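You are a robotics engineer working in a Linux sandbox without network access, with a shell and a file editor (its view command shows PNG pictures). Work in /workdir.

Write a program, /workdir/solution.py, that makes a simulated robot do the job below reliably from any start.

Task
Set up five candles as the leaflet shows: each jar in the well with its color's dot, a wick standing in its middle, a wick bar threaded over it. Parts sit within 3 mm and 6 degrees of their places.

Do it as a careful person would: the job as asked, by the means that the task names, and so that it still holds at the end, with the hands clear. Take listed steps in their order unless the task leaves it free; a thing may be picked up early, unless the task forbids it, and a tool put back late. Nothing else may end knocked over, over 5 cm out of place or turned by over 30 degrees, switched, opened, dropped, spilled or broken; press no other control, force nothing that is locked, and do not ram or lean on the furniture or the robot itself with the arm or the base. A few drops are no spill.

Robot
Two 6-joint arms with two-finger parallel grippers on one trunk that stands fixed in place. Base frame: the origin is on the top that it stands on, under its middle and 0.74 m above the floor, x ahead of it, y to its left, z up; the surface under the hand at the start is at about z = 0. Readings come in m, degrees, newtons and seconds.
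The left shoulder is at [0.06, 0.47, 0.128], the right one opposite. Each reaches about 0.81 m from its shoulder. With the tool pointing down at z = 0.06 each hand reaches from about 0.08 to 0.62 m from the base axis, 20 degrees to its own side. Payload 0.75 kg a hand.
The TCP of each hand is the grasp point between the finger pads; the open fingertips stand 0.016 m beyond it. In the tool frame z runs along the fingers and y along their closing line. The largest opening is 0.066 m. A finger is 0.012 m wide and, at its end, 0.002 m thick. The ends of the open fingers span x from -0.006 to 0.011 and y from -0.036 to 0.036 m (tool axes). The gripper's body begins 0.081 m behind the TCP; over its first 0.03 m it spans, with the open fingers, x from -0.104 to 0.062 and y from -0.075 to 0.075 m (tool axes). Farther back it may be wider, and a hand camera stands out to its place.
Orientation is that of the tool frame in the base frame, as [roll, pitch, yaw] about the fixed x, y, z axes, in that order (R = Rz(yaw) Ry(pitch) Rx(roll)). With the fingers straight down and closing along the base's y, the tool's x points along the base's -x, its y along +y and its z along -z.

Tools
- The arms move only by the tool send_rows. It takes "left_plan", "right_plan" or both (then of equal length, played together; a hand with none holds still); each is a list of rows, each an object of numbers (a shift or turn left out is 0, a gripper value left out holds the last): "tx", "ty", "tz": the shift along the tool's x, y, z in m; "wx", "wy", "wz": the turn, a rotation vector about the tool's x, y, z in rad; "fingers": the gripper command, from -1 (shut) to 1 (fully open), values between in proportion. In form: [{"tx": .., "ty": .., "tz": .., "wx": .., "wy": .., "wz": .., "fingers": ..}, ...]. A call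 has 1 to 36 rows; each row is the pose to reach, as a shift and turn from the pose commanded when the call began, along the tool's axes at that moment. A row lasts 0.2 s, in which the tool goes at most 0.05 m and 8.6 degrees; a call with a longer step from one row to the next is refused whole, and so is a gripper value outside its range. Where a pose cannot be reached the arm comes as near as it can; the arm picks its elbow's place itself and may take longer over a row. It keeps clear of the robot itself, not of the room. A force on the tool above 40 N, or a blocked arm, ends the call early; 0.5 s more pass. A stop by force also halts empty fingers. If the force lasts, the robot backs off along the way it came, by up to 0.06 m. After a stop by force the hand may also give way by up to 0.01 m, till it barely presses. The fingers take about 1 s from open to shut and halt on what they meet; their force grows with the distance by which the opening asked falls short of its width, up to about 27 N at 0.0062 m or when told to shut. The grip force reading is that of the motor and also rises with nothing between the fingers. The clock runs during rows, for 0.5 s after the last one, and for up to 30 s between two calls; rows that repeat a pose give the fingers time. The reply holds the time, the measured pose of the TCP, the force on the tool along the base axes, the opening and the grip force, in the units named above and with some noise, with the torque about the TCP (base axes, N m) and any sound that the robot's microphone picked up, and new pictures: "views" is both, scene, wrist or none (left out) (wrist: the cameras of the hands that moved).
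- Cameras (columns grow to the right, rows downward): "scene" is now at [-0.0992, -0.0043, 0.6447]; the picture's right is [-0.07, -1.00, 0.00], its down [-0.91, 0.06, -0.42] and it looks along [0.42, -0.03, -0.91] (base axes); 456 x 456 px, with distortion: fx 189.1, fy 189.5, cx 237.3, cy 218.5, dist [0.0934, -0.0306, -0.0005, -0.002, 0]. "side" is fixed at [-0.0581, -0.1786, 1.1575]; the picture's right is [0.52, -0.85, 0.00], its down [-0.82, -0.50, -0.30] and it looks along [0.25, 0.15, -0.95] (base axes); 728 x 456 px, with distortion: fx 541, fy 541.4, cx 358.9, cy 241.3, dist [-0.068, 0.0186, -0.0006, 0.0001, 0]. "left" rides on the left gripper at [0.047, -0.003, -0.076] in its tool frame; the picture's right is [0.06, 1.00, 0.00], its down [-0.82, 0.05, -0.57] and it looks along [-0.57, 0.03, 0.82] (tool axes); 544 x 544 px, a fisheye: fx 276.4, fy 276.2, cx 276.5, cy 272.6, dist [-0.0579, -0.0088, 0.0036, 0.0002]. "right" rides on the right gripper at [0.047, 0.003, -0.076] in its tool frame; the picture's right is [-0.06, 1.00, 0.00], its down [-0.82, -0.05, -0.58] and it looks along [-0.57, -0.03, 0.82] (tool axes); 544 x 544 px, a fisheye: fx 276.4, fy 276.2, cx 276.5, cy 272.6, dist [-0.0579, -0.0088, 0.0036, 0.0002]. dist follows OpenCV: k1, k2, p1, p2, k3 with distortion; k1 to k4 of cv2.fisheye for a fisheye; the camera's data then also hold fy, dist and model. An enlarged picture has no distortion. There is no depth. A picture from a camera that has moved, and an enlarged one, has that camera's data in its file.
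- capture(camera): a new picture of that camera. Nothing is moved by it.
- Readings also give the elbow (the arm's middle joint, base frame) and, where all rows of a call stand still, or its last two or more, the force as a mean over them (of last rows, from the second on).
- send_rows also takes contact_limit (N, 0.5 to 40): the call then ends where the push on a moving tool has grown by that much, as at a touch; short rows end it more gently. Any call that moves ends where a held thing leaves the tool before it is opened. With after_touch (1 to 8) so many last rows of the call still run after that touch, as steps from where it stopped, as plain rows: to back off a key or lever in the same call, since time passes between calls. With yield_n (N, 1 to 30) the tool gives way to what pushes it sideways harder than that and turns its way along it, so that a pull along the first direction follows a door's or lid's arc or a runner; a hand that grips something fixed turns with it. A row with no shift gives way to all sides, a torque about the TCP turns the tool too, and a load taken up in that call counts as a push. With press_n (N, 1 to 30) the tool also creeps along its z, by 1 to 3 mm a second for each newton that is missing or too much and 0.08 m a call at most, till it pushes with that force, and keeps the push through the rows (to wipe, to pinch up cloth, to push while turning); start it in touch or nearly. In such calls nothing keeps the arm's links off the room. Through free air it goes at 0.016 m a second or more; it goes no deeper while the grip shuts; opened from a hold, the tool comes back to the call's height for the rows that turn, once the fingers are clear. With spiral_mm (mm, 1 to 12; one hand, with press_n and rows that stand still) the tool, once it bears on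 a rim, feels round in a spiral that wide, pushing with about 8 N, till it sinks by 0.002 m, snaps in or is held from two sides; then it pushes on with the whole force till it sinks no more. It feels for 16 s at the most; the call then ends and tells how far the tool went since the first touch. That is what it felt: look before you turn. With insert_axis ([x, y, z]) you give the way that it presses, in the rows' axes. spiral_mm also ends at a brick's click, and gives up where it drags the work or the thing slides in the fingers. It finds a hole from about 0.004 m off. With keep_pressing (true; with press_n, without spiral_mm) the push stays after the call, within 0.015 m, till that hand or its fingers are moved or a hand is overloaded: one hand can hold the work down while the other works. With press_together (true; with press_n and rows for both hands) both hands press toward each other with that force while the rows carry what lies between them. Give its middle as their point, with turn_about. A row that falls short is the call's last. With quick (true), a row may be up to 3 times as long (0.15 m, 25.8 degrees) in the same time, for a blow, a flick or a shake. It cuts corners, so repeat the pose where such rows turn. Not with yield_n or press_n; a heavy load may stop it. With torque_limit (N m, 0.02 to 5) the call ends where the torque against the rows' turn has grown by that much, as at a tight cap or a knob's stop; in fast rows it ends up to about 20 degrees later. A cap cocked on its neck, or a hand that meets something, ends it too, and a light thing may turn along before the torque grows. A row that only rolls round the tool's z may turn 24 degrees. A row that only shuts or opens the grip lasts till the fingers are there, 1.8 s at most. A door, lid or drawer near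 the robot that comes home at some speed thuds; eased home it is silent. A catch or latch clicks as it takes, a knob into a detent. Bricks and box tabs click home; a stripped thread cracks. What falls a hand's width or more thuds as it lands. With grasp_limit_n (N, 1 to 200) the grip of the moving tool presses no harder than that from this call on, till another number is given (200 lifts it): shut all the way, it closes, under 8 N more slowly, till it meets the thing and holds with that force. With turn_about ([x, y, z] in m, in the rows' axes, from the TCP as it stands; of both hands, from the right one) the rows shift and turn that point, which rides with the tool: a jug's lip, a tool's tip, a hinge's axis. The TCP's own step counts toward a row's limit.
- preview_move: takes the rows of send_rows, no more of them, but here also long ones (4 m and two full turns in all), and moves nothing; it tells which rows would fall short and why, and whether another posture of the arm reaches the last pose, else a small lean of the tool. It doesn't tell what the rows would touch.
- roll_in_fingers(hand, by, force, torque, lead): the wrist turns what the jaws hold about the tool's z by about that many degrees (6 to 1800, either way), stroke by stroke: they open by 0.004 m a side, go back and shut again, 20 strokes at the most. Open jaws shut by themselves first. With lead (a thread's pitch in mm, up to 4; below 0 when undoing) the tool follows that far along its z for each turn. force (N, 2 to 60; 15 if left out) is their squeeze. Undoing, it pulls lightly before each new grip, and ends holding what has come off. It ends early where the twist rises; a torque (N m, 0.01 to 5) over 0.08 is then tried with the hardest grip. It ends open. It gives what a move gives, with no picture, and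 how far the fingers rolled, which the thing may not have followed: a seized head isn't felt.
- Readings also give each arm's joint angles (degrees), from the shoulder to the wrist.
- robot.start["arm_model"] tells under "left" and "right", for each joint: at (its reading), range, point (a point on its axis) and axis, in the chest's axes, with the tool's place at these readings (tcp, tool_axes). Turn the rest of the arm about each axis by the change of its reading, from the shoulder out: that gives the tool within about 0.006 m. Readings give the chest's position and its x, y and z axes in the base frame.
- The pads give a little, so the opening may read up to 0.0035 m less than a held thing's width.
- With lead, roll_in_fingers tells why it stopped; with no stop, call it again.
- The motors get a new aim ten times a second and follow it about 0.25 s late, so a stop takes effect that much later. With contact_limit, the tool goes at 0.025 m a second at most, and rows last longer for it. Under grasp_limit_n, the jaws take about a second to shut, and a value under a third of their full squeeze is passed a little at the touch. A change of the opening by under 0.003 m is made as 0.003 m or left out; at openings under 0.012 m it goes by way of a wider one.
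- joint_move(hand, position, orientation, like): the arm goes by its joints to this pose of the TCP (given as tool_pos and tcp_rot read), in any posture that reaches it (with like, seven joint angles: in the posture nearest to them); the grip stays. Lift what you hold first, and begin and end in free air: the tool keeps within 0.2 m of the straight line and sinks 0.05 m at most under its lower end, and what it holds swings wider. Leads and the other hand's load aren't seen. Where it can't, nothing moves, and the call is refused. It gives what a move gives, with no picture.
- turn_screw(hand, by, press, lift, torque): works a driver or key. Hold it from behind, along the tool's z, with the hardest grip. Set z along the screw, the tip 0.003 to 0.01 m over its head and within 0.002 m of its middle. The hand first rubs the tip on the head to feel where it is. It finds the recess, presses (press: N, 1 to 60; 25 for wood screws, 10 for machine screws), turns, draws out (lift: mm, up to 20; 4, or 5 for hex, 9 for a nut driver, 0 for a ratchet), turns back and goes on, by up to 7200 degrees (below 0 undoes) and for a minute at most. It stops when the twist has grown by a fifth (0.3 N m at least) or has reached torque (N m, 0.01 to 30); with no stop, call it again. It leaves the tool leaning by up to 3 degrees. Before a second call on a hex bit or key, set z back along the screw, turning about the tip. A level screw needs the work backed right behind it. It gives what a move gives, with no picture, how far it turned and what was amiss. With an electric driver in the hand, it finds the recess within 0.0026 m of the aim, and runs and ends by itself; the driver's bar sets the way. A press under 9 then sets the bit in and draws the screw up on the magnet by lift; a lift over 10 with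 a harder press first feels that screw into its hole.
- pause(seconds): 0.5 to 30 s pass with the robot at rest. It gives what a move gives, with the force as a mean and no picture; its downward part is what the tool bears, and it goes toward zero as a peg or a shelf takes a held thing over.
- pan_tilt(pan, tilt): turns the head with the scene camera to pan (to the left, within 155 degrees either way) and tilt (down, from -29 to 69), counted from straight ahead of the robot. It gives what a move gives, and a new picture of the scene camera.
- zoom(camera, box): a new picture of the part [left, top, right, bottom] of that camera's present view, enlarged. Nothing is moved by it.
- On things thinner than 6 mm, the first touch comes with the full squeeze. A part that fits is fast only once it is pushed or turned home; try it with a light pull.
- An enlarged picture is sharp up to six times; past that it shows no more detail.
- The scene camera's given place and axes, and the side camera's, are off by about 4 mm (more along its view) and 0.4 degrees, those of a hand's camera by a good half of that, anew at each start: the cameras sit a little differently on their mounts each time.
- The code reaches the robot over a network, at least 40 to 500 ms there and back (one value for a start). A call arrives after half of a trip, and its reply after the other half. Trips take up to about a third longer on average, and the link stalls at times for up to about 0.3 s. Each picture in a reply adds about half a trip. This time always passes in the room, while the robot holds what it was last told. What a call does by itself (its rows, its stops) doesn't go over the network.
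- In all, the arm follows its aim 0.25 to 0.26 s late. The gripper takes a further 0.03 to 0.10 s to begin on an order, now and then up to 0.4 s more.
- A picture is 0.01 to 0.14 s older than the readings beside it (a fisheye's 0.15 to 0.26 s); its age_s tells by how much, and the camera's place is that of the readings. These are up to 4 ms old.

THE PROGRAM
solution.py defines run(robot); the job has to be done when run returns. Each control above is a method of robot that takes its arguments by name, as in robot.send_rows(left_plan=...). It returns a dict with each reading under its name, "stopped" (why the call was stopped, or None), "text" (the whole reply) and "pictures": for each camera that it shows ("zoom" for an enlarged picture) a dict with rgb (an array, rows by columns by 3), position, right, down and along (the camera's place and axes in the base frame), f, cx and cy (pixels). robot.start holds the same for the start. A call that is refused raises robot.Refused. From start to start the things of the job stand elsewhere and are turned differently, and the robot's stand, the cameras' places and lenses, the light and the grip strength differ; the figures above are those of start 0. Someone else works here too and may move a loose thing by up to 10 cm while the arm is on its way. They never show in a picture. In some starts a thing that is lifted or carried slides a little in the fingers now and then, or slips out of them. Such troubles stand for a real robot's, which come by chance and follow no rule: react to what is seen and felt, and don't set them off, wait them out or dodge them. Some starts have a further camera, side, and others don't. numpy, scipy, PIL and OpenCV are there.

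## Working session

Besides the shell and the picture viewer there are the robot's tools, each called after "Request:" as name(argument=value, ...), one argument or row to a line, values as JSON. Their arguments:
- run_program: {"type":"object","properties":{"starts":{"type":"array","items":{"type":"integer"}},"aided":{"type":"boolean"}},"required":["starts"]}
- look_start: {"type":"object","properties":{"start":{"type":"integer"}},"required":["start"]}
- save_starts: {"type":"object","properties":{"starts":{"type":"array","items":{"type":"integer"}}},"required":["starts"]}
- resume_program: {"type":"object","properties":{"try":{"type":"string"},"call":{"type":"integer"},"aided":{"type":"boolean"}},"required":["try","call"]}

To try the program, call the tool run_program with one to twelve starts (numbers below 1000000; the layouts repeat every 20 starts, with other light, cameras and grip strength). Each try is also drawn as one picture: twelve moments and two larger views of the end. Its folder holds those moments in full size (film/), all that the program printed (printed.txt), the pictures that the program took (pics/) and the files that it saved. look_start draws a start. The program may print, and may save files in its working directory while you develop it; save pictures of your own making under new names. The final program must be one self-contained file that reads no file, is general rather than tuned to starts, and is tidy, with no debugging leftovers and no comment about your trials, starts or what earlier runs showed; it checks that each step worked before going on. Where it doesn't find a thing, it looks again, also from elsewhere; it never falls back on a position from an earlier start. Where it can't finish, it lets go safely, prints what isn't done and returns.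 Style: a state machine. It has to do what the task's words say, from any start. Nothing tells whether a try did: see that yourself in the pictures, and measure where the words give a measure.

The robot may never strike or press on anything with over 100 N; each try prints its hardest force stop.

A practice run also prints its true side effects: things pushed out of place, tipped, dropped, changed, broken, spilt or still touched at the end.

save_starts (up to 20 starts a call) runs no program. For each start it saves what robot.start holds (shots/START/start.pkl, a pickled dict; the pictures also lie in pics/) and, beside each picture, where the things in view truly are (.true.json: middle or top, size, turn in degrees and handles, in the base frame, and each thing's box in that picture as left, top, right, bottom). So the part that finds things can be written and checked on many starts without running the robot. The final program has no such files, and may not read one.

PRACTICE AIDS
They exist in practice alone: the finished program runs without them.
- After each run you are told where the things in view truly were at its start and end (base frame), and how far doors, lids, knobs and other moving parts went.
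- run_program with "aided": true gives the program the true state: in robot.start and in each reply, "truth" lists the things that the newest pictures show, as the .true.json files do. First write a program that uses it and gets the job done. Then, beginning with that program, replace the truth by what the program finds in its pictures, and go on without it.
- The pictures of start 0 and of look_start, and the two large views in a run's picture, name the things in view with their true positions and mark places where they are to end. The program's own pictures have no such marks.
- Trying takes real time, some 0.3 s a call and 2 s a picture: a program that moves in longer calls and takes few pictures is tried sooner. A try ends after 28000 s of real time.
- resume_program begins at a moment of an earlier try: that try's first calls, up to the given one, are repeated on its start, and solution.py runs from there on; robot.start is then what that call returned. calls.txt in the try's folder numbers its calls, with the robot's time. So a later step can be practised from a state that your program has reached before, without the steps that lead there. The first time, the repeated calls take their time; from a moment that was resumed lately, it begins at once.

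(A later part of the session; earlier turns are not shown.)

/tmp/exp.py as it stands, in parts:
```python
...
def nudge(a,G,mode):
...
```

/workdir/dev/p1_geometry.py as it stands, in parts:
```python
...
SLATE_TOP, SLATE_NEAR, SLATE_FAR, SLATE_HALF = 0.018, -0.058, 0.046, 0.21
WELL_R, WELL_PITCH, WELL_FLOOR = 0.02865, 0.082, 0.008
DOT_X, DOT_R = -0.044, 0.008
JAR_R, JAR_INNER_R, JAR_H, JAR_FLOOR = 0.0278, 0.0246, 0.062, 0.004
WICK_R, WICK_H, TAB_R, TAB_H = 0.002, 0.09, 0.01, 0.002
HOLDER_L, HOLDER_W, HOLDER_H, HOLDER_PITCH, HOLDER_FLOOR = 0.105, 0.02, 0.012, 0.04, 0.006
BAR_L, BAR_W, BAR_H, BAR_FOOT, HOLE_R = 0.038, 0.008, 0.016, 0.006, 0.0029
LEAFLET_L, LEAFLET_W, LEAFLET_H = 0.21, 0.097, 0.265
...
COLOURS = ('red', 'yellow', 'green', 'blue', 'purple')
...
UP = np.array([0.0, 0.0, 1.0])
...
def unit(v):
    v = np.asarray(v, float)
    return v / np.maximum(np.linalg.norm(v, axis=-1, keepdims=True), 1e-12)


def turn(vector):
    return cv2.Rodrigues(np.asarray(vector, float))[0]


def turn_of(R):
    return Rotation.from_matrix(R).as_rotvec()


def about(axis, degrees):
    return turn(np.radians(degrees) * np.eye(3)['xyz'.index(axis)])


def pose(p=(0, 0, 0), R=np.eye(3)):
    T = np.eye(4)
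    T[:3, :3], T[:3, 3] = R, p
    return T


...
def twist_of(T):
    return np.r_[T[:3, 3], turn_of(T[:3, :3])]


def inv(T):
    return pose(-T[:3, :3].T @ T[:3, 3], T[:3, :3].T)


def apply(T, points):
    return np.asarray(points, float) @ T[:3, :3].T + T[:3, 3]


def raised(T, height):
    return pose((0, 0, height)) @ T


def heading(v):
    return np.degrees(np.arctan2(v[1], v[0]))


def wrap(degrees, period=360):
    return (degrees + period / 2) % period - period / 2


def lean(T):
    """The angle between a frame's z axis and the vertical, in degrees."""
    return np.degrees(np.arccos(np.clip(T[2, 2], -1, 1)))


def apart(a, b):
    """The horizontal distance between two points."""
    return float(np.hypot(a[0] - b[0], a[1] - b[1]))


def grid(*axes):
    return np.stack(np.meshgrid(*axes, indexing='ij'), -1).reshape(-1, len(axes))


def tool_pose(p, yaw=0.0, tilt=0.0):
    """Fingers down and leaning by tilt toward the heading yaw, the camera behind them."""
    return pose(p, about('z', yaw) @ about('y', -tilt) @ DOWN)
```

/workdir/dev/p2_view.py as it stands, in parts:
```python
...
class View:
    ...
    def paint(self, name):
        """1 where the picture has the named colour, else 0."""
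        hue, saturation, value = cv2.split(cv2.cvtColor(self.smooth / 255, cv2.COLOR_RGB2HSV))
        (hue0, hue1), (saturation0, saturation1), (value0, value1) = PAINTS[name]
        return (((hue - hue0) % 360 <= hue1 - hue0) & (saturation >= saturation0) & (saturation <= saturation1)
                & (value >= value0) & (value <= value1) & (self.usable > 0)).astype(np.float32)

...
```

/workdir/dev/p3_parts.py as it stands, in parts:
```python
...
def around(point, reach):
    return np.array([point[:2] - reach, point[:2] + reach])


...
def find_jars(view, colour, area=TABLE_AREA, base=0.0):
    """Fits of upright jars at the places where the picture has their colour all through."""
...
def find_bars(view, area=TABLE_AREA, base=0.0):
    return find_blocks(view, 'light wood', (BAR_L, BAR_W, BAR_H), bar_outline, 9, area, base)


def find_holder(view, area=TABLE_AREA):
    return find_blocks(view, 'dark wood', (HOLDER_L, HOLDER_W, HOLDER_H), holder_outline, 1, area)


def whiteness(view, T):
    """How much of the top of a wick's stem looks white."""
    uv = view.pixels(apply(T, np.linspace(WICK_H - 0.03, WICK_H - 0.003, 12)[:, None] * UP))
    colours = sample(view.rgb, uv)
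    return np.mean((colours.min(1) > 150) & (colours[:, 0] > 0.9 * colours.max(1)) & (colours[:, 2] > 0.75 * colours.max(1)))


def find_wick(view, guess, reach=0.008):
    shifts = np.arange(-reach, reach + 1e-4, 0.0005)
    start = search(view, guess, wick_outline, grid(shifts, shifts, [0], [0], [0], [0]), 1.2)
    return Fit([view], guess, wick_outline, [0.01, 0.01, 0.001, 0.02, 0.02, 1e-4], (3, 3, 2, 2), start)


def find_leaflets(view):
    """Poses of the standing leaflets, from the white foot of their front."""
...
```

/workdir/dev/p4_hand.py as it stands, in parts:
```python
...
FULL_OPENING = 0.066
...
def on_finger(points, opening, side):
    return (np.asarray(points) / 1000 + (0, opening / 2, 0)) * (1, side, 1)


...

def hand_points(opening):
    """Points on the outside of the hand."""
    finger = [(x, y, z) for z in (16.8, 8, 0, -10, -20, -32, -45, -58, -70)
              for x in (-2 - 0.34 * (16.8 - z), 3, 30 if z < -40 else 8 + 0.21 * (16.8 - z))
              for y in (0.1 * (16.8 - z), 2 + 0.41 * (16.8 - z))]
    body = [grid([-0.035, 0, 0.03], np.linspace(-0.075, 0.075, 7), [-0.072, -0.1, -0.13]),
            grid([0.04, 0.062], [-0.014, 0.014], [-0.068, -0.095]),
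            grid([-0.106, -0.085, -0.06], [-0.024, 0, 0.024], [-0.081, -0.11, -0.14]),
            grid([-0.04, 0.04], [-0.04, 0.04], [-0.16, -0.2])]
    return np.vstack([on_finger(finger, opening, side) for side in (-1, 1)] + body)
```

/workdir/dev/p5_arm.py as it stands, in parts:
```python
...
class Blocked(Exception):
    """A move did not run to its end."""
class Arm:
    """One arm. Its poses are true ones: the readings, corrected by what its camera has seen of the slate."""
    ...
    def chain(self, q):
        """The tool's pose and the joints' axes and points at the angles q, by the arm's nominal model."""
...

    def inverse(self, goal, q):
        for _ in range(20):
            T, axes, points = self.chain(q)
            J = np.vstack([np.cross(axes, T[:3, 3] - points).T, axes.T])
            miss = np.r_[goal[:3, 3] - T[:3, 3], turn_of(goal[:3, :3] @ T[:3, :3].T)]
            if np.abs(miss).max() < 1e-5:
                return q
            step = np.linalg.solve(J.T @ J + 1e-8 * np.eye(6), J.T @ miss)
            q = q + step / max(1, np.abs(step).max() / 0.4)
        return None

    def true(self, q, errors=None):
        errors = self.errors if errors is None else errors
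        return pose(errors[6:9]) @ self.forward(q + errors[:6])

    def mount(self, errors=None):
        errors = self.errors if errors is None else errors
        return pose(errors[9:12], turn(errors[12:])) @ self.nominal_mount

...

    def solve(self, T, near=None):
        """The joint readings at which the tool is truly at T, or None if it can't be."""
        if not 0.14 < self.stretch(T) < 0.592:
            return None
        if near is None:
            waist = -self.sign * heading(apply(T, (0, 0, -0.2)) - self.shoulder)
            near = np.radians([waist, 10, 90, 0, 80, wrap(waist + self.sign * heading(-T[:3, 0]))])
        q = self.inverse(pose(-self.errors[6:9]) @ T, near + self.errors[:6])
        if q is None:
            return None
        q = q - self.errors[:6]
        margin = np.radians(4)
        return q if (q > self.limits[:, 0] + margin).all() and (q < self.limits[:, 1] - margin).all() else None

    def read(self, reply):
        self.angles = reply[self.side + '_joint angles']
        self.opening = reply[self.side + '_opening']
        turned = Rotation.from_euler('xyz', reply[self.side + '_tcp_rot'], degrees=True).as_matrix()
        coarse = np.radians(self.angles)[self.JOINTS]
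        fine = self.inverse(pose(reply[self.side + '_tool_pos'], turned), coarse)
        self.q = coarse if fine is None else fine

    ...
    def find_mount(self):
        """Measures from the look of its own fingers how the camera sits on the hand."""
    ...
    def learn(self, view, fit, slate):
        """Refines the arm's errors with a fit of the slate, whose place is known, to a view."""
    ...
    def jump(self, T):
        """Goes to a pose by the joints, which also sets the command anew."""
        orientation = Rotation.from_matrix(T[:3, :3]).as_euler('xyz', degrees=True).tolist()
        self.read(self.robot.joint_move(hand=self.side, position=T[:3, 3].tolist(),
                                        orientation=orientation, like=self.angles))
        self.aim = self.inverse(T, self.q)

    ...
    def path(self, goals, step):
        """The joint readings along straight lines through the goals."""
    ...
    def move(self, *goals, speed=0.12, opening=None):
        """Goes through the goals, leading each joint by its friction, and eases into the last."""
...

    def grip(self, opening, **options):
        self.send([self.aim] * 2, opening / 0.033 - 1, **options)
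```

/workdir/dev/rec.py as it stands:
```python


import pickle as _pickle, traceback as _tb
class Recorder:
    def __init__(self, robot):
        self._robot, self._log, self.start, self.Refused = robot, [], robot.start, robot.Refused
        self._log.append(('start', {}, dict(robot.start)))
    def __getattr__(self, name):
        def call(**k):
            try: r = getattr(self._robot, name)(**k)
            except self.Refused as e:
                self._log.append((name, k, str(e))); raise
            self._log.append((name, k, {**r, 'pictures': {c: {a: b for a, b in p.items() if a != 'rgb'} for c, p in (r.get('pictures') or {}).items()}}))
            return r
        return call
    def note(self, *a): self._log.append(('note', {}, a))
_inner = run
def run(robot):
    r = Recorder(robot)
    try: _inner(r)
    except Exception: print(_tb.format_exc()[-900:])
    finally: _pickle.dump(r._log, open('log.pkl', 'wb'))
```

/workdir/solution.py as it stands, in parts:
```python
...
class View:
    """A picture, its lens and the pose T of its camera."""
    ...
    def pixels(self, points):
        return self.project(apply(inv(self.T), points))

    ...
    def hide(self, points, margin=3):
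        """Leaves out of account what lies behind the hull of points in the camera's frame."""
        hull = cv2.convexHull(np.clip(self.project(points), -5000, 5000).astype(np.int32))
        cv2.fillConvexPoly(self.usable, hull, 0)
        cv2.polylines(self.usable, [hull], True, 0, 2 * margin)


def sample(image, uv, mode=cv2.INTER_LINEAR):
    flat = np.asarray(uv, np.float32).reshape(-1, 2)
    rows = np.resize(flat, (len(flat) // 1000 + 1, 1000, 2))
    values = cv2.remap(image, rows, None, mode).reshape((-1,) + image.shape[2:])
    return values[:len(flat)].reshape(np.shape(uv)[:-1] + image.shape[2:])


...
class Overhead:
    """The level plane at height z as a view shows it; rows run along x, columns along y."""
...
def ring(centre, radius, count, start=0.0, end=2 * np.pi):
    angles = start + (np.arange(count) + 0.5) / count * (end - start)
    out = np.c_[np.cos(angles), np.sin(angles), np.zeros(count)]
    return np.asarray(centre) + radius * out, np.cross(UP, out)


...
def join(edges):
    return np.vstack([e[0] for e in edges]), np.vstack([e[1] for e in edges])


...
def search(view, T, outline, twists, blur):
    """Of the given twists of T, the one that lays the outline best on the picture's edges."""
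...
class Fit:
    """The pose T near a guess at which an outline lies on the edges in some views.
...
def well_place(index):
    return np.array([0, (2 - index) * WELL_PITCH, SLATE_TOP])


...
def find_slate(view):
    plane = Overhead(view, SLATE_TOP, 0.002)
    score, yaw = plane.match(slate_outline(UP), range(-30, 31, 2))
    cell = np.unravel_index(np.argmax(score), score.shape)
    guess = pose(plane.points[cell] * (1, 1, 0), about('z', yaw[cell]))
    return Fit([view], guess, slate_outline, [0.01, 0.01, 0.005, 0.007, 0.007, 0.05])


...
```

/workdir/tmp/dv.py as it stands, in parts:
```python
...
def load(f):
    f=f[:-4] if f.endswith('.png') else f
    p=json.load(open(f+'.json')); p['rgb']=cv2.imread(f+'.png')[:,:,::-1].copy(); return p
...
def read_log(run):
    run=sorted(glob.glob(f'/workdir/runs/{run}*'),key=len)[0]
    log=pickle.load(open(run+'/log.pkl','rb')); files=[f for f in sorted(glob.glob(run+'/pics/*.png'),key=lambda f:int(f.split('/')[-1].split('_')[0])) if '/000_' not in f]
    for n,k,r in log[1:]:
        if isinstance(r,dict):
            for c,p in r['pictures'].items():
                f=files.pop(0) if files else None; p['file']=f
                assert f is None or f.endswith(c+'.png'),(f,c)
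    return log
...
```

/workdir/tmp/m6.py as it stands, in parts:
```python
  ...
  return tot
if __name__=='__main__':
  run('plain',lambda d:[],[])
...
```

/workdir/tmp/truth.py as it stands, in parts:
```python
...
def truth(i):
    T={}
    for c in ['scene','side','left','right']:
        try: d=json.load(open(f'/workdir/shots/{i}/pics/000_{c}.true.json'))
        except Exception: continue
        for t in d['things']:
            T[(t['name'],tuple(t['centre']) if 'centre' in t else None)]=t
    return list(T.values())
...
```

```bash
cd /workdir && python3 - <<'E'
import re
s=open('dev/p5_arm.py').read()
s=s.replace('''    def inverse(self, goal, q):
        for _ in range(20):
            T, axes, points = self.chain(q)
            J = np.vstack([np.cross(axes, T[:3, 3] - points).T, axes.T])
            miss = np.r_[goal[:3, 3] - T[:3, 3], turn_of(goal[:3, :3] @ T[:3, :3].T)]
''','''    def inverse(self, goal, q):
        for _ in range(20):
            T, axes, points = self.chain(q)
            J, miss = np.vstack([np.cross(axes, T[:3, 3] - points).T, axes.T]), way(T, goal)
''')
s=s.replace('''    def solve(self, T, near=None):''','''    def drawn_in(self, T):
        """The pose moved toward the shoulder as far as is needed to reach it."""
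        while self.stretch(T) > 0.582 and apart(T[:3, 3], self.shoulder) > 0.3:
            T = pose(0.005 * unit((self.shoulder - apply(T, (0, 0, -0.2))) * (1, 1, 0))) @ T
        return T

    def solve(self, T, near=None):''')
s=s.replace('''    def grip(self, opening, **options):''','''    def nudge(self, goal, held=np.eye(4)):
        """One small move that brings the frame held, given in the tool's frame, toward a pose."""
        T, axes, points = self.chain(self.q + self.errors[:6])
        J = np.vstack([np.cross(axes, apply(T, held[:3, 3]) - points).T, axes.T])
        miss, lag = way(self.tool @ held, goal), self.lag(self.q)
        step, free = np.linalg.solve(J, miss), np.ones(6, bool)
        # Shoulder and elbow stick most: the other joints stand in where they would have to turn back a little.
        going = self.aim - self.q - lag.mean(0)
        free[1:3] = ((step * going > 0) | (np.abs(step) > np.radians(0.4)))[1:3]
        weights = 1 / np.array([1e-4, 1e-4, 6e-4, 0.012, 0.012, 0.012])
        step = np.linalg.lstsq(J * free * weights[:, None], miss * weights, rcond=None)[0]
        free &= np.abs(step) > np.radians(0.03)
        lead = np.where(step > 0, lag[1], lag[0])
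        change = self.q + np.where(free, step + lead, lag.mean(0)) - self.aim
        long = np.abs(change).max() > np.radians(0.8)
        self.send([self.aim + t * change
                   for t in ((0.25, 0.5, 0.68, 0.8, 0.88, 0.94, 0.98, 1, 1) if long else (0.35, 0.65, 0.85, 0.95, 1, 1))])
        return free, step > 0, self.aim - self.q - lead

    def settle(self, goal, held=np.eye(4), within=0.001, height=0.0015, tries=5):
        """Nudges in free air until the frame held is at the goal, learning the joints' lag on the way."""
        for attempt in range(tries + 1):
            miss = way(self.tool @ held, goal)
            self.robot.note('settle', attempt, miss)
            if np.hypot(*miss[:2]) < within and abs(miss[2]) < height and np.linalg.norm(miss[3:]) < 0.025:
                return True
            if attempt < tries:
                moved, up, surprise = self.nudge(goal, held)
                self.learned_lag[up.astype(int), range(6)] += 0.4 * moved * np.clip(surprise, -0.005, 0.005)
        return False

    def grip(self, opening, **options):''')
open('dev/p5_arm.py','w').write(s)
s=open('dev/p1_geometry.py').read()
s=s.replace('''def raised(T, height):''','''def way(T, goal):
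    """The shift and the turn from a pose to another, along and about the base's axes."""
    return np.r_[goal[:3, 3] - T[:3, 3], turn_of(goal[:3, :3] @ T[:3, :3].T)]


def raised(T, height):''')
s=s.replace('WICK_R, WICK_H, TAB_R, TAB_H = 0.002,','WICK_R, WICK_H, TAB_R, TAB_H = 0.00185,')
s=s.replace('''def apart(a, b):''','''def upright(T):
    """The frame turned the shortest way to have its z axis vertical."""
    axis = np.cross(T[:3, 2], UP)
    return pose(T[:3, 3], turn(unit(axis) * np.radians(lean(T))) @ T[:3, :3])


def apart(a, b):''')
open('dev/p1_geometry.py','w').write(s)
s=open('dev/p4_hand.py').read()
s=s[:s.index('def hand_points')]+'''def hand_points(opening):
    """Points on the outside of the hand."""
    finger = [(x, y, z) for z in (16.8, 8, 0, -10, -20, -32, -45, -58)
              for x in (-2 - 0.34 * (16.8 - z), 3, 30 if z < -40 else 8 + 0.21 * (16.8 - z))
              for y in (0.1 * (16.8 - z), 2 + 0.41 * (16.8 - z))]
    body = [grid([-0.035, -0.012, 0.01, 0.03], np.linspace(-0.075, 0.075, 11), [-0.07]),
            grid([-0.035, 0.03], np.linspace(-0.075, 0.075, 5), [-0.1, -0.13]),
            grid([0.045, 0.062], [-0.014, 0, 0.014], [-0.068, -0.095]),
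            grid([-0.106, -0.085, -0.06], [-0.024, 0, 0.024], [-0.081, -0.11, -0.14]),
            grid([-0.04, 0.04], [-0.04, 0.04], [-0.16, -0.2])]
    return np.vstack([on_finger(finger, opening, side) for side in (-1, 1)] + body)


'''
open('dev/p4_hand.py','w').write(s)
E
cat > dev/p6_things.py <<'E'
# ---------------------------------------------------------------- the things on the table

PAD = np.array([0.002, 0, 0.008])


class Thing:
    """Something at the pose T that fills upright boxes: half length, half width, rounding and height of each."""

    def __init__(self, T, boxes=None):
        self.T = T
        if boxes:
            self.boxes = boxes

    @property
    def place(self):
        return self.T[:3, 3]


class Part(Thing):
    """A thing to be set in or on the jar of a well."""

    turns = range(0, 360, 15)
    tilts = (0, 10, 20, 30)

    def grip(self, tilt):
        """The tool's pose in the part's frame."""
        return tool_pose(self.grip_height * UP, 0, tilt) @ pose(-PAD)

    def refit(self, view, guess, reach=0.004):
        """A fit of the upright part near the pose guessed."""
        shifts = np.arange(-reach, reach + 1e-4, 0.0005 + reach / 20)
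        start = search(view, guess, self.outline, grid(shifts, shifts, [0], [0], [0], [0]), 1.2)
        return Fit([view], guess, self.outline, self.spread, (4, 3, 2, 2), start)


class Jar(Part):
    outline = staticmethod(jar_outline)
    boxes = [(0, 0, JAR_R, JAR_H)]
    points = np.vstack([ring(z * UP, r, 16)[0] for z, r in ((0, JAR_R / 2), (0, JAR_R), (JAR_H / 2, JAR_R), (JAR_H, JAR_R))])
    spread = [0.01, 0.01, 0.002, 0.01, 0.01, 1e-4]
    width, opening, grip_height, clear = 2 * JAR_R, FULL_OPENING, 0.044, 0.04
    seat, entry, good = WELL_FLOOR, SLATE_TOP + 0.02, 0.5

    def __init__(self, T, colour):
        self.T, self.colour, self.name = T, colour, colour + ' jar'

    def find(self, view, area):
        return find_jars(view, self.colour, area, self.place[2])


class Wick(Part):
    name = 'wick'
    outline = staticmethod(wick_outline)
    boxes = [(0, 0, TAB_R, TAB_H), (0, 0, 0.005, WICK_H)]
    points = np.vstack([ring((0, 0, 0), TAB_R, 8)[0], np.linspace(0, WICK_H, 7)[:, None] * UP])
    spread = [0.01, 0.01, 0.001, 0.02, 0.02, 1e-4]
    width, opening, grip_height, clear = 2 * WICK_R, 0.024, WICK_H - 0.014, 0.032
    seat, entry, good = WELL_FLOOR + JAR_FLOOR, WELL_FLOOR + JAR_H + 0.015, 0.7

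    def find(self, view, area):
        return [find_wick(view, self.T)]


class Bar(Part):
    name = 'bar'
    outline = staticmethod(bar_outline)
    boxes = [(BAR_L, BAR_W, 0, BAR_H)]
    points = grid(np.linspace(-BAR_L, BAR_L, 9), [-BAR_W, BAR_W], [0])
    spread = [0.01, 0.01, 0.002, 0.01, 0.01, 0.1]
    turns, tilts = (0, 180), (0, 10, 20, 28, 35)
    width, opening, grip_height, clear = 2 * BAR_W, 0.036, 0.0125, 0.025
    seat, entry, good = WELL_FLOOR + JAR_H - BAR_FOOT, WELL_FLOOR + JAR_FLOOR + WICK_H + 0.012, 0.75

    def find(self, view, area):
        return find_bars(view, area)


SLATE_BOXES = [((SLATE_FAR - SLATE_NEAR) / 2, SLATE_HALF, 0, SLATE_TOP)]
HOLDER_BOXES = [(HOLDER_L, HOLDER_W, 0, HOLDER_H)]
LEAFLET_BOXES = [(LEAFLET_W * (1 - k / 12), LEAFLET_L, 0.004, LEAFLET_H * (k + 1) / 12) for k in range(12)]
POLE_BOXES = [(0, 0, 0.055, 0.03), (0, 0, 0.04, 1)]
ARM_BASE_BOXES = [(0, 0, 0.115, 0.03), (0, 0, 0.075, 0.16)]


# ---------------------------------------------------------------- planning

class Planner:
    """Finds grips and routes that keep clear of some things."""

    def __init__(self, things):
        self.boxes = np.array([(*thing.place[:2], *unit(thing.T[:2, 0]), *box[:3], thing.place[2] + box[3])
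                               for thing in things for box in thing.boxes], np.float32).T

    def gap(self, points):
        """The least distance from the points to any of the things."""
        x, y, cos, sin, length, width, rounding, top = self.boxes
        px, py, pz = points.T.astype(np.float32)[:, :, None]
        along, across = np.abs((px - x) * cos + (py - y) * sin), np.abs((py - y) * cos - (px - x) * sin)
        aside = np.hypot(np.maximum(along - length, 0), np.maximum(across - width, 0)) - rounding
        return float(np.hypot(np.maximum(aside, 0), np.maximum(pz - top, 0)).min())

    def room(self, arm, T, points):
        """The gap left by the forearm and by points that go with the tool at T."""
        wrist = apply(T, (0, 0, -0.2))
        reach = np.array([0, 0.06, 0.12]) * (arm.stretch(T) > 0.45)
        forearm = wrist + reach[:, None] * unit(arm.shoulder - wrist)
        return min(self.gap(apply(T, points)), self.gap(forearm) - 0.035)

    def holds(self, arm, part, T, rise, grip):
        """The cost and the tool's pose for each way in which the hand can have the part at T and rise from there."""
        points, found = hand_points(part.opening), []
        for angle in part.turns:
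            tool = T @ pose(R=about('z', angle)) @ grip
            twisted = abs(wrap(heading(-tool[:3, 0]) - heading(tool[:3, 3] - arm.shoulder)))
            stretch = max(arm.stretch(tool), arm.stretch(raised(tool, rise)))
            if stretch > 0.588 or twisted > (165 if len(part.turns) == 2 else 100):
                continue
            room = self.room(arm, tool, points)
            if room > 0.004 and apply(tool, points[points[:, 2] < -0.05])[:, 2].min() > 0.022:
                found.append(((twisted / 100) ** 2 + (max(stretch - 0.53, 0) / 0.04) ** 2
                              + (max(0.022 - room, 0) / 0.008) ** 2, tool))
        for cost, tool in sorted(found, key=lambda item: item[0]):
            if arm.solve(tool) is not None and arm.solve(raised(tool, rise)) is not None:
                yield cost, tool

    def hold(self, arm, part, T, rise, grip):
        return next(self.holds(arm, part, T, rise, grip), (np.inf, None))

    def route(self, arm, goal, points):
        """Poses that lead to the goal, low and short and clear of things."""
        start = arm.tool
        a, b = start[:3, 3], goal[:3, 3]
        first, last = heading(a - arm.shoulder), heading(b - arm.shoulder)
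        vias = [None] + [arm.shoulder + about('z', first + t * (last - first)) @ (radius, 0, 0)
                         for t in (0.2, 0.5, 0.8) for radius in (0.2, 0.26, 0.33, 0.4, 0.47)]
        lowest = min(a[2], b[2])
        options = [(3 * z + (apart(a, b) if via is None else 0.03 + apart(a, via) + apart(via, b)), z, via)
                   for z in np.arange(lowest, max(a[2], b[2], 0.26) + 0.02, 0.02) for via in vias]
        ends = [(T[:3, 3], self.room(arm, T, points)) for T in (start, goal)]

        def spare(T):
            wanted = min([0.022] + [room + 0.4 * apart(T[:3, 3], end) for end, room in ends]) - 0.003
            return self.room(arm, T, points) - wanted

        best = (-0.012, None)
        for _, z, via in sorted(options, key=lambda item: item[0]):
            poses = [arm.drawn_in(raised(T, max(z - T[2, 3], 0))) for T in (start, goal)] + [goal]
            if via is not None:
                t = (heading(via - arm.shoulder) - first) / (last - first + 1e-9)
                near = start if t < 0.4 else goal
                R = about('z', heading(via - arm.shoulder) - heading(near[:3, 3] - arm.shoulder)) @ near[:3, :3]
                poses.insert(1, arm.drawn_in(pose((*via[:2], max(z, a[2] + t * (b[2] - a[2]))), R)))
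            if min(map(spare, poses)) <= best[0]:
                continue
            try:
                least = min(spare(arm.true(q)) for q in arm.path(poses, 0.02))
            except Blocked:
                continue
            if least > 0:
                return poses
            best = max(best, (least, poses), key=lambda item: item[0])
        if best[1] is None:
            raise Blocked('no free way')
        return best[1]


E
cat > dev/p7_job.py <<'E'
# ---------------------------------------------------------------- the job

class Lost(Exception):
    """A part is not where it was thought to be."""


class Job:
    """A state machine: each state is a method that returns the next one."""

    def __init__(self, robot):
        self.robot = robot
        self.arms = [Arm(robot, side) for side in ('left', 'right')]
        self.slate, self.colours, self.holder, self.leaflets, self.tiles = None, None, None, [], []
        self.loose, self.placed = [], {}
        self.arm = self.part = self.held = self.well = self.spot = self.grasp = None
        self.setbacks = 0

    def run(self):
        state = self.prepare
        while state:
            self.robot.note('state', state.__name__, self.part and self.part.name, self.arm and self.arm.side, self.well)
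            try:
                state = state()
            except (Blocked, Lost, self.robot.Refused) as trouble:
                print(f'{state.__name__}: {trouble}')
                self.setbacks += 1
                state = self.recover if self.setbacks < 4 else None

    # -- what is known

    def planner(self, without=None):
        fixed = [Thing(pose(), POLE_BOXES)] + [Thing(pose(arm.shoulder * (1, 1, 0)), ARM_BASE_BOXES) for arm in self.arms]
        if self.slate is not None:
            fixed.append(Thing(self.slate @ pose(((SLATE_NEAR + SLATE_FAR) / 2, 0, 0)), SLATE_BOXES))
        things = fixed + self.leaflets + [self.holder] + self.loose + list(self.placed.values())
        return Planner([thing for thing in things if thing is not None and thing is not without])

    def seat(self, kind, well, slate=None):
        return (self.slate if slate is None else slate) @ pose((0, well_place(well)[1], kind.seat))

    def zoom(self, wide, centre, half):
        corners = wide.pixels(np.asarray(centre) + grid([-half, half], [-half, half], [0]))
        size = wide.usable.shape[0] - 1
        reach = min(np.ptp(corners, axis=0).max(), size) / 2
        middle = np.clip((corners.min(0) + corners.max(0)) / 2, reach, size - reach)
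        box = [int(v) for v in (*(middle - reach), *(middle + reach))]
        return View(self.robot.zoom(camera='scene', box=box)['pictures']['zoom'])

    def look(self, arm):
        """A view from the hand, and the slate's pose in it if it shows the slate well."""
        view, start = arm.look(), None
        if len(arm.sightings) < 3:
            limit = 4 if arm.sightings else 8
            angles = np.radians(np.arange(-limit, limit + 0.1, 0.6))
            turns = grid(angles, angles, np.radians(np.arange(-limit, limit + 1, 2))) @ view.T[:3, :3].T @ self.slate[:3, :3]
            eye = apply(inv(self.slate), view.T[:3, 3])
            start = search(view, self.slate, slate_outline, np.c_[np.cross(eye, turns), turns], 3)
            fit = Fit([view], start, slate_outline, [0.02] * 3 + [0.1] * 3, (10, 8, 5, 3, 2, 2))
        else:
            self.hide_parts(view, arm)
            fit = Fit([view], self.slate, slate_outline, [0.003] * 3 + [0.01] * 3, (8, 5, 3, 2, 2))
            view.usable = view.open
        self.robot.note('slate', arm.side, fit.quality, fit.matched.sum(), twist_of(inv(self.slate) @ fit.T))
        slate = arm.learn(view, fit, self.slate) if fit.quality > 0.6 and fit.matched.sum() > 60 else None
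        self.robot.note('view', view.T, arm.mount(), arm.opening, slate)
        return view, slate

    def hide_parts(self, view, arm):
        view.open = view.usable.copy()
        for part in self.loose + list(self.placed.values()):
            if isinstance(part, (Jar, Bar)):
                T = arm.tool @ self.held if part is self.part and self.held is not None else part.T
                points = apply(inv(view.T) @ T, np.vstack([part.points, part.points * (1, 1, 0) + part.boxes[0][3] * UP]))
                if points[:, 2].min() > 0.01:
                    view.hide(points, 4)

    def travel(self, arm, goal, opening=None):
        points = hand_points(max(arm.opening, opening or 0))
        if self.held is not None and arm is self.arm:
            points = np.vstack([points, apply(self.held, self.part.points)])
        planner = self.planner(self.part if self.held is not None else None)
        arm.move(*planner.route(arm, goal, points), opening=opening)

    def park(self, arm):
        goal = tool_pose((0.21, 0.5 * arm.sign, 0.28))
        if np.linalg.norm(way(arm.tool, goal)[:3]) > 0.03:
            self.travel(arm, goal)

    # -- states

    def prepare(self):
        for arm in self.arms:
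            goal = tool_pose((0.21, 0.5 * arm.sign, 0.28))
            arm.move(raised(arm.tool, max(0.28 - arm.tool[2, 3], 0)), goal, opening=FULL_OPENING)
            arm.jump(goal)
        return self.survey

    def survey(self):
        for arm in self.arms:
            self.park(arm)
        wide = View(self.robot.pan_tilt(pan=-10, tilt=60)['pictures']['scene'])
        self.tiles = [self.zoom(wide, (0.29, y, 0), 0.27) for y in (0.2, -0.1, -0.42)]
        fit = find_slate(self.tiles[1])[0]
        if self.slate is None:
            self.slate = pose(fit.T[:3, 3] * (1, 1, 0), about('z', heading(fit.T[:3, 0])))
        for view in self.tiles:
            view.T = self.slate @ inv(fit.T) @ view.T
        dots = self.tiles[1].pixels(apply(self.slate, [well_place(well) + (DOT_X, 0, 0) for well in range(5)]))
        self.colours = self.colours or [COLOURS[k] for k in np.argmax([sample(self.tiles[1].paint(c), dots) for c in COLOURS], 0)]
        self.loose = []
        for well, colour in enumerate(self.colours):
            if (Jar, well) not in self.placed:
                fit = max((fit for view in self.tiles for fit in find_jars(view, colour)), key=lambda fit: fit.quality * fit.seen.mean())
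                self.loose.append(Jar(on_table(fit.T), colour))
        bars = []
        for fit in sorted((fit for view in self.tiles for fit in find_bars(view)), key=lambda fit: -fit.matched.sum() / len(fit.seen)):
            if fit.quality > 0.8 and all(apart(fit.T[:3, 3], bar.place) > 0.03 for bar in bars):
                bars.append(Bar(on_table(fit.T)))
        self.loose += bars
        fit, view = max(((fit, view) for view in self.tiles for fit in find_holder(view)), key=lambda item: item[0].matched.sum())
        self.holder = Thing(on_table(fit.T), HOLDER_BOXES)
        slots = [self.holder.T @ pose((k * HOLDER_PITCH, 0, HOLDER_FLOOR)) for k in range(-2, 3)]
        self.loose += [Wick(T) for T in slots if whiteness(view, T) > 0.5]
        self.leaflets = self.leaflets or [Thing(T, LEAFLET_BOXES) for T in find_leaflets(self.tiles[2])]
        self.robot.note('survey', self.slate, self.colours, [(p.name, p.T) for p in self.loose], self.holder.T, [t.T for t in self.leaflets])
        return self.calibrate

    def calibrate(self):
        for arm in self.arms[::-1]:
            if not arm.sightings:
                self.clear_for(arm)
                self.travel(arm, tool_pose((0.22, 0.25 * arm.sign, 0.2), -50 * arm.sign))
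                arm.find_mount()
                along = np.clip(apply(inv(self.slate), arm.shoulder)[1], -0.12, 0.12)
                for swing, tilt, height, shift in ((0, 15, 0.29, 0), (-45, 0, 0.25, 0), (45, 10, 0.25, 0.08), (0, 25, 0.23, 0.2)):
                    centre = apply(self.slate, (0, along + shift * (arm.sign < 0), 0))
                    yaw = heading(centre - arm.shoulder) + swing
                    eye = centre + about('z', yaw) @ (-height * np.tan(np.radians(tilt + 8)), 0, height)
                    self.travel(arm, arm.drawn_in(tool_pose(eye, yaw, tilt) @ pose(-arm.nominal_mount[:3, 3])))
                    self.look(arm)
        return self.choose

    def clear_for(self, arm):
        for other in self.arms:
            if other is not arm:
                self.park(other)

    def direct(self, planner, part, start, goal, rise, arms=None):
        """The cheapest way to take the part from one pose to another in one grip: cost, arm and the tool's first pose."""
        best = (np.inf, None, None)
        for arm in arms or self.arms:
            for tilt in part.tilts:
                cost = (tilt / 20) ** 2 * (2 if isinstance(part, Bar) and rise > 0.03 else 1)
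                if cost < best[0]:
                    first, tool = planner.hold(arm, part, start, 0.02, part.grip(tilt))
                    if cost + first < best[0]:
                        cost += first + planner.hold(arm, part, goal, rise, part.grip(tilt))[0]
                        best = min(best, (cost, arm, tool), key=lambda item: item[0])
        return best

    def spots(self, planner, part):
        """Poses on the bare table, between the arms, where the part may be put down for a moment."""
        found = []
        bare = [Overhead(view, 0, 0.01).take(view.paint('table')) for view in self.tiles]
        points, bare = Overhead(self.tiles[0], 0, 0.01).points, np.max(bare, 0) > 0.5
        for place in grid(np.arange(0.12, 0.46, 0.02), np.arange(-0.2, 0.21, 0.02), [0]):
            room = planner.gap(place[None]) - max(part.boxes[0][0], part.boxes[0][2])
            if room > 0.015:
                reach = max(apart(place, arm.shoulder) for arm in self.arms)
                found.append((reach - 2 * min(room, 0.04), place))
        chosen = []
        for _, place in sorted(found, key=lambda item: item[0]):
            if len(chosen) < 8 and all(apart(place, other) > 0.05 for other in chosen):
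                chosen.append(place)
        yaws = [0] if len(part.turns) > 2 else None
        return [pose(place, about('z', yaw)) for place in chosen
                for yaw in yaws or [heading(place - arm.shoulder) for arm in self.arms]]

    def choose(self):
        self.part = self.held = self.spot = None
        todo = [(kind, well) for kind in STAGES for well in range(5) if (kind, well) not in self.placed]
        if not todo:
            return self.finish
        kind, self.well = todo[0]
        parts = [part for part in self.loose if isinstance(part, kind) and (kind is not Jar or part.colour == self.colours[self.well])]
        if not parts:
            raise Lost('no part')
        goal, rise = self.seat(kind, self.well), kind.entry - kind.seat
        plans = [(*self.direct(self.planner(part), part, part.T, goal, rise), part, None) for part in parts]
        if min(plan[0] for plan in plans) > 6:
            for part in parts:
                planner = self.planner(part)
                for spot in self.spots(planner, part):
                    second = self.direct(planner, part, spot, goal, rise)[0]
                    if second + 3 < min(plan[0] for plan in plans):
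                        first, arm, tool = self.direct(planner, part, part.T, spot, 0.02)
                        plans.append((0.5 * first + second + 3, arm, tool, part, spot))
        cost, arm, tool, part, spot = min(plans, key=lambda plan: plan[0])
        if arm is None:
            raise Lost('no way')
        self.arm, self.part, self.spot, self.grasp = arm, part, spot, inv(part.T) @ tool
        self.robot.note('plan', part.name, arm.side, cost, tool, spot)
        return self.approach

    def approach(self):
        arm, part = self.arm, self.part
        self.clear_for(arm)
        self.travel(arm, arm.drawn_in(part.T @ self.grasp @ pose((0, 0, -part.clear - 0.035))), part.opening)
        view, _ = self.look(arm)
        fits = [fit for fit in part.find(view, around(part.place, 0.14)) if fit.quality > part.good]
        self.robot.note('find', [(fit.quality, fit.T) for fit in fits], part.T)
        if not fits:
            raise Lost(f'{part.name} not found')
        found = min(fits, key=lambda fit: apart(fit.T[:3, 3], part.place)).T
        moved = apart(found[:3, 3], part.place)
        if moved > 0.01:
            part.T = on_table(found)
            return self.choose
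        part.T = self.like(found, part.T)
        return self.take

    def like(self, T, old):
        """The pose T stood upright and turned, as its symmetry allows, to resemble the old one."""
        angle = heading(old[:3, 0]) if len(self.part.turns) > 2 else heading(old[:3, 0]) + wrap(heading(T[:3, 0]) - heading(old[:3, 0]), 180)
        return pose(T[:3, 3], about('z', angle))

    def take(self):
        arm, part = self.arm, self.part
        back = pose((0, 0, -part.clear))
        arm.move(part.T @ self.grasp @ back, speed=0.08)
        fit = part.refit(self.look(arm)[0], part.T)
        self.robot.note('near', fit.quality, fit.T, part.T)
        if fit.quality < part.good:
            raise Lost(f'{part.name} not found')
        part.T = self.like(fit.T, part.T)
        arm.settle(part.T @ self.grasp @ back, within=0.002, height=0.004, tries=2)
        arm.move(part.T @ self.grasp, speed=0.04)
        arm.settle(part.T @ self.grasp, within=0.0008, tries=3)
        arm.grip(0)
        self.robot.note('gripped', arm.opening, arm.tool)
        if not -0.0036 < arm.opening - part.width < 0.002:
            raise Lost(f'{part.name} not gripped')
        self.held = inv(arm.tool) @ part.T
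        arm.move(raised(arm.tool, 0.02), speed=0.05)
        self.see_held()
        return self.carry

    def see_held(self):
        """Measures how the part lies in the hand, and gives the slate's pose in the same view."""
        arm, part = self.arm, self.part
        view, slate = self.look(arm)
        guess = arm.tool @ self.held
        fit = Fit([view], guess, part.outline, [0.002, 0.002, 0.002, 0.03, 0.03, part.spread[5]], (8, 6, 4, 3, 2, 2))
        self.robot.note('held', fit.quality, fit.T, guess, arm.opening)
        if fit.quality < part.good or arm.opening < part.width - 0.0036:
            raise Lost(f'{part.name} not in the hand')
        self.held = inv(arm.tool) @ fit.T
        return view, slate

    def carry(self):
        arm, part = self.arm, self.part
        goal, rise = (self.seat(part, self.well), part.entry - part.seat) if self.spot is None else (self.spot, 0.02)
        tool = self.planner(part).hold(arm, part, goal, rise, inv(self.held))[1]
        if tool is None:
            raise Blocked('no way')
        self.target = tool @ self.held
        self.travel(arm, raised(tool, rise))
        return self.put_down if self.spot is not None else {Jar: self.insert_jar, Wick: self.insert_wick, Bar: self.thread_bar}[type(part)]

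    def put_down(self):
        arm = self.arm
        self.see_held()
        arm.move(raised(self.target, 0.002) @ inv(self.held), speed=0.04)
        arm.settle(raised(self.target, 0.001), self.held, within=0.004, height=0.001, tries=2)
        arm.nudge(raised(self.target, -0.001), self.held)
        self.let_go()
        return self.choose

    def let_go(self):
        arm, part = self.arm, self.part
        part.T, self.held = upright(arm.tool @ self.held), None
        arm.grip(part.opening)
        arm.move(arm.drawn_in(arm.tool @ pose((0, 0, -part.clear - 0.01))), speed=0.06)

    def align(self, height, within):
        """Brings the held part right over its seat, by looks at it and at the slate."""
        arm = self.arm
        for _ in range(5):
            view, slate = self.see_held()
            goal = (self.slate if slate is None else slate) @ inv(self.slate) @ self.target
            miss = way(arm.tool @ self.held, raised(goal, height))
            self.robot.note('align', miss)
            if np.hypot(*miss[:2]) < within and abs(miss[2]) < 0.0015:
                break
            arm.settle(raised(goal, height), self.held, within * 0.8, 0.001)
        return goal

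    def insert_jar(self):
        arm, depth = self.arm, SLATE_TOP - WELL_FLOOR
        self.see_held()
        arm.move(raised(self.target, depth + 0.005) @ inv(self.held), speed=0.04)
        goal = self.align(depth + 0.0025, 0.0004)
        for height in (depth - 0.001, depth - 0.004, 0.002, -0.001, -0.004):
            arm.nudge(raised(goal, height), self.held)
            self.robot.note('down', height, way(goal, arm.tool @ self.held), arm.aim - arm.q)
        self.see_held()
        self.let_go()
        return self.check

    def insert_wick(self):
        return None

    def thread_bar(self):
        return None

    def check(self):
        arm, part = self.arm, self.part
        view, slate = self.look(arm)
        goal = self.seat(part, self.well, slate)
        fit = Fit([view], goal, part.outline, [0.005, 0.005, 0.005, 0.1, 0.1, part.spread[5]], (8, 6, 4, 3, 2, 2))
        self.robot.note('check', fit.quality, way(goal, fit.T))
        part.T = self.seat(part, self.well)
        self.loose.remove(part)
        self.placed[type(part), self.well] = part
        return self.choose

    def recover(self):
        if self.held is not None:
            return None
        if self.arm:
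            self.arm.grip(FULL_OPENING)
            self.arm.move(self.arm.drawn_in(raised(self.arm.tool, 0.04)), speed=0.06)
        return self.survey

    def finish(self):
        for arm in self.arms:
            self.park(arm)


def on_table(T):
    return pose(T[:3, 3] * (1, 1, 0), about('z', heading(T[:3, 0])))


STAGES = (Jar,)


def run(robot):
    Job(robot).run()
E
cat > dev/build.sh <<'E'
#!/bin/sh
cd /workdir/dev; cat p[1-9]_*.py $1 rec.py > ../solution.py; python3 -m py_compile ../solution.py
E
cat > tmp/plan.py <<'E'
"""Offline dry run of the planner on the true layouts."""
from dv import *
import types
class Fake:
    class Refused(Exception): pass
    def __init__(s,i): s.start=pickle.load(open(f'/workdir/shots/{i}/start.pkl','rb'))
    def note(s,*a): pass
def setup(i):
    j=Job(Fake(i)); T=truth(i)
    sc=View(j.robot.start['pictures']['scene']); j.tiles=[sc]
    f=find_slate(sc)[0]; j.slate=on_table(f.T); j.colours=list(COLOURS)
    ws=sorted([t['centre'] for t in T if 'waxed' in t['name']],key=lambda c:c[1])
    for t in T:
        c=np.array(t['centre'])*(1,1,0)
        if 'jar' in t['name']: j.loose.append(Jar(pose(c),t['name'].split()[0]))
        if 'bar' in t['name']: j.loose.append(Bar(pose(c,about('z',t['yaw']))))
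        if 'waxed' in t['name']: j.loose.append(Wick(pose(c+(0,0,.006))))
    j.holder=Thing(pose(np.mean(ws,0)*(1,1,0),about('z',heading(np.subtract(ws[-1],ws[0])))),HOLDER_BOXES)
    L=[t for t in T if 'leafl' in t['name']]
    j.leaflets=[Thing(pose(np.array(L[0]['centre'])*(1,1,0),about('z',L[0]['yaw']+90)),LEAFLET_BOXES)] if L else [Thing(x,LEAFLET_BOXES) for x in find_leaflets(sc) if x[1,3]<-.3]
    for a in j.arms:
        a.q=a.aim=a.solve(tool_pose((.21,.5*a.sign,.28)))
        def send(aims,fingers=None,a=a,**k):
            a.q=a.aim=aims[-1]; a.rows=getattr(a,'rows',0)+len(aims); a.top=max(a.true(q)[2,3] for q in aims)
            if fingers is not None: a.opening=(fingers+1)*.033
        a.send=send; a.lag=lambda q:np.zeros((2,6))
    return j
if __name__=='__main__':
  STAGES=(Jar,Wick,Bar); import dv; dv.STAGES=STAGES
  for i in map(int,sys.argv[1:]):
    j=setup(i); out=[]; t0=time.time()
    try:
      for n in range(30):
        st=j.choose()
        if st.__name__=='finish': break
        a,p=j.arm,j.part; j.clear_for(a); G=p.T@j.grasp
        j.travel(a,a.drawn_in(G@pose((0,0,-p.clear-.035))),p.opening); a.move(G@pose((0,0,-p.clear)),G); j.held=inv(a.tool)@p.T; a.move(raised(a.tool,.02))
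        j.carry(); top=a.top; a.move(j.target@inv(j.held)); p.T=j.target; j.held=None; a.move(a.drawn_in(a.tool@pose((0,0,-p.clear-.01))))
        out.append(f"{p.name[0]}{a.side[0].upper()}{180-lean(G):.0f}{'*' if j.spot is not None else ''}/{top*100:.0f}")
        if j.spot is None: j.loose.remove(p); j.placed[type(p),j.well]=p
    except (Blocked,Lost) as e:
        import traceback; out.append('FAIL '+str(e)+' '+str([f.name for f in traceback.extract_tb(e.__traceback__)][1:]))
    print(i,len(j.leaflets),' '.join(out),f'{time.time()-t0:.0f}s',flush=True)
E
cd tmp && (timeout 550 python3 plan.py 0 1 2 3 4 5 6 7 8 9 > /tmp/a.txt 2>&1 & timeout 550 python3 plan.py 10 11 12 13 14 15 16 17 18 19 > /tmp/b.txt 2>&1; wait; cat /tmp/a.txt /tmp/b.txt)
```

```text
0 1 rR20/9 yR10/9 gL0/15 bL20/15 pL10*/9 pR10/17 wL20/19 wR10/19 wR0/19 wR0/19 wR0/19 FAIL no way ['choose'] 10s
1 1 rR20/9 yR0/9 gL20/15 bL0*/15 bR0/9 pL0*/13 pR0/9 wR20/21 wR0/19 wR0/19 wR0/19 wR0/19 FAIL no way ['choose'] 13s
2 0 rR10/17 yR0/9 gL20/15 bL0*/15 bR0/9 pR30/15 wR20/19 wR0/19 wR0/19 wR0/19 wR0/19 FAIL no way ['choose'] 12s
3 1 rR20/15 yR0/9 gL10/15 bL20/15 pL10*/9 pR10/17 wL30/19 wR10/21 wR0/19 wR0/19 wR0/19 FAIL no way ['choose'] 10s
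4 1 rR0/9 yR0/9 gR20/9 bR30/15 pL0*/9 pR10/15 wR0/19 wR0/19 wR0/19 wR0/19 wR0/19 FAIL no way ['choose'] 10s
5 1 rR0/9 yR0/9 gL30/15 bR30/15 pL0*/7 pR10/15 wR10/19 wR0/19 wR0/19 wR0/19 wR0/19 FAIL no way ['choose'] 12s
6 1 rR10/9 yR0/9 gL20/15 bL0*/15 bR0/9 pL0*/13 pR0/9 wR20/19 wR0/19 wR0/19 wR0/19 wR0/19 FAIL no way ['choose'] 12s
7 1 rR20/9 yR0/9 gL20/15 bL0*/15 bR0/9 pL0*/9 pR0/9 wR20/19 wR0/19 wR0/19 wR0/19 wR0/19 FAIL no way ['choose'] 13s
8 1 rR0/9 yR0/9 gL20/15 bR20/15 pL0*/9 pR20/15 wR20/21 wR0/19 wR0/19 wR0/19 wR0/19 FAIL no way ['choose'] 13s
9 1 rR20/13 yR10/9 gL10/15 bL20/15 pL10*/9 pR10/17 wR30/21 wR10/19 wR0/19 wR0/19 wR0/19 FAIL no way ['choose'] 14s
10 1 rR0/9 yR0/9 gR0/15 bR0/15 pL0*/9 pR0/15 wR0/19 wR0/19 wR0/19 wR0/19 wR0/19 FAIL no way ['choose'] 10s
11 1 rR0/9 yR0/9 gR20/15 bR20/15 pL0*/7 pR10/15 wR0/19 wR0/19 wR0/19 wR0/19 wR0/19 FAIL no way ['choose'] 10s
12 1 rR20/9 yR0/9 gL20/15 bL30/15 pL0*/15 pR0/9 wR20/21 wR0/19 wR0/19 wR0/19 wR0/19 FAIL no way ['choose'] 16s
13 1 rR0*/7 rL0/9 yR0/9 gL20/15 bL0*/15 bR0/9 pL0*/15 pR0/9 wR20/21 wR0/19 wR0/19 wR0/19 wR0/19 FAIL no way ['choose'] 12s
14 1 rR0/15 yR0/9 gR30/15 bR0/15 pL10*/9 pR10/15 wR0/19 wR0/19 wR0/19 wR0/19 wR0/19 FAIL no way ['choose'] 11s
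15 1 rR10/15 yR0/9 gL20/15 bL0*/15 bR0/9 pL0*/9 pR0/9 wR20/21 wR0/19 wR0/19 wR0/19 wR0/19 FAIL no way ['choose'] 13s
16 1 rR0/9 yR0/9 gR30/15 bR30/15 pL0*/9 pR0/9 wR10/19 wR0/19 wR0/19 wR0/21 wR0/19 FAIL no way ['choose'] 12s
17 1 rR0/9 yR0/9 gR30/15 bR0/9 pL0*/9 pR0/9 wR10/21 wR0/19 wR0/19 wR0/19 wR0/19 FAIL no way ['choose'] 11s
18 1 rR10/9 yR0/9 gL10/17 bR20/15 pL10*/9 pR10/15 wR20/21 wR0/19 wR0/19 wR0/19 wR0/19 FAIL no way ['choose'] 22s
19 1 rR10/9 yR0/9 gL20/15 bL30/15 pL30*/7 pR10/17 wR20/21 wR0/19 wR0/19 wR0/19 wR0/19 FAIL no way ['choose'] 18s
```

```bash
cd /workdir && python3 - <<'E'
s=open('dev/p7_job.py').read()
s=s.replace('''        return Planner([thing for thing in things if thing is not None and thing is not without])''','''        below = self.placed.get((Jar, self.well)) if isinstance(without, Bar) and entering else None
        return Planner([thing for thing in things if thing not in (None, without, below)])''')
s=s.replace('def planner(self, without=None):','def planner(self, without=None, entering=True):')
s=s.replace('planner = self.planner(self.part if self.held is not None else None)','planner = self.planner(self.part if self.held is not None else None, False)')
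open('dev/p7_job.py','w').write(s)
E
sh dev/build.sh; cd tmp && (timeout 550 python3 plan.py 0 1 2 3 4 5 6 7 8 9 > /tmp/a.txt 2>&1 & timeout 550 python3 plan.py 10 11 12 13 14 15 16 17 18 19 > /tmp/b.txt 2>&1; wait; cat /tmp/a.txt /tmp/b.txt | sed 's/ .* w[LR][0-9]*\/[0-9]* / /')
```

```text
0 bL0/14 bL0/14 bR0/16 bL10*/4 bR0/14 bR20*/6 bR0/14 20s
1 bL0/14 bR0/14 bR0/14 bR0/14 bL28*/16 bR0/14 20s
2 bL0/14 bR10/14 bR10/14 bR20/14 bL10*/6 bR0/14 21s
3 bL10/14 bL0/16 bR0/16 bL0*/4 bR10/14 FAIL no way ['choose'] 18s
4 bR10/16 bR0/14 bL10*/4 bR0/14 bL10*/4 bR0/14 bR10/14 24s
5 bL0/14 bR0/14 bR0/14 bL10*/6 bR0/14 bL20*/4 bR0/14 18s
6 bL0/14 bL10/14 bR10/14 bR0/14 bL10*/12 bR0/14 21s
7 bL10/16 bR0/14 bR0/14 bL20*/6 bR0/14 bR20*/14 bR0/14 20s
8 bL0/14 bR0/14 bR10/14 bR10/14 bL20*/4 bR0/14 18s
9 bL0/14 bL0/14 bR0/16 bR10/14 bR28/14 18s
10 bR0/14 bR0/16 bR10/16 bR20/14 bL20*/4 bR0/16 22s
11 bR0/14 bR0/14 bR20/14 bR0/14 bL20*/6 bR0/14 17s
12 bL0/16 bR0/14 bR20/16 bL20*/16 bR0/16 bL20*/16 bR0/14 37s
13 bL0/14 bR0/14 bR10/14 bL10*/6 bR0/14 bL20*/16 bR0/14 23s
14 bL0/14 bR0/14 bR0/14 bR10/14 bL0*/4 bR10/14 17s
15 bL0/14 bR0/14 bR0/14 bR20/14 bL10*/6 bR0/14 20s
16 bL0/14 bR0/14 bR0/14 bR10/14 bR0/14 15s
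17 bL0/14 bR0/14 bR0/14 bR10/14 bR35*/16 bR0/14 16s
18 bL0/14 bR0/14 bR0/14 bL10*/12 bR0/14 bL20*/4 bR0/14 33s
19 bL0/14 bL10/14 bR0/14 bR0/14 bL10*/4 bR0/14 24s
```

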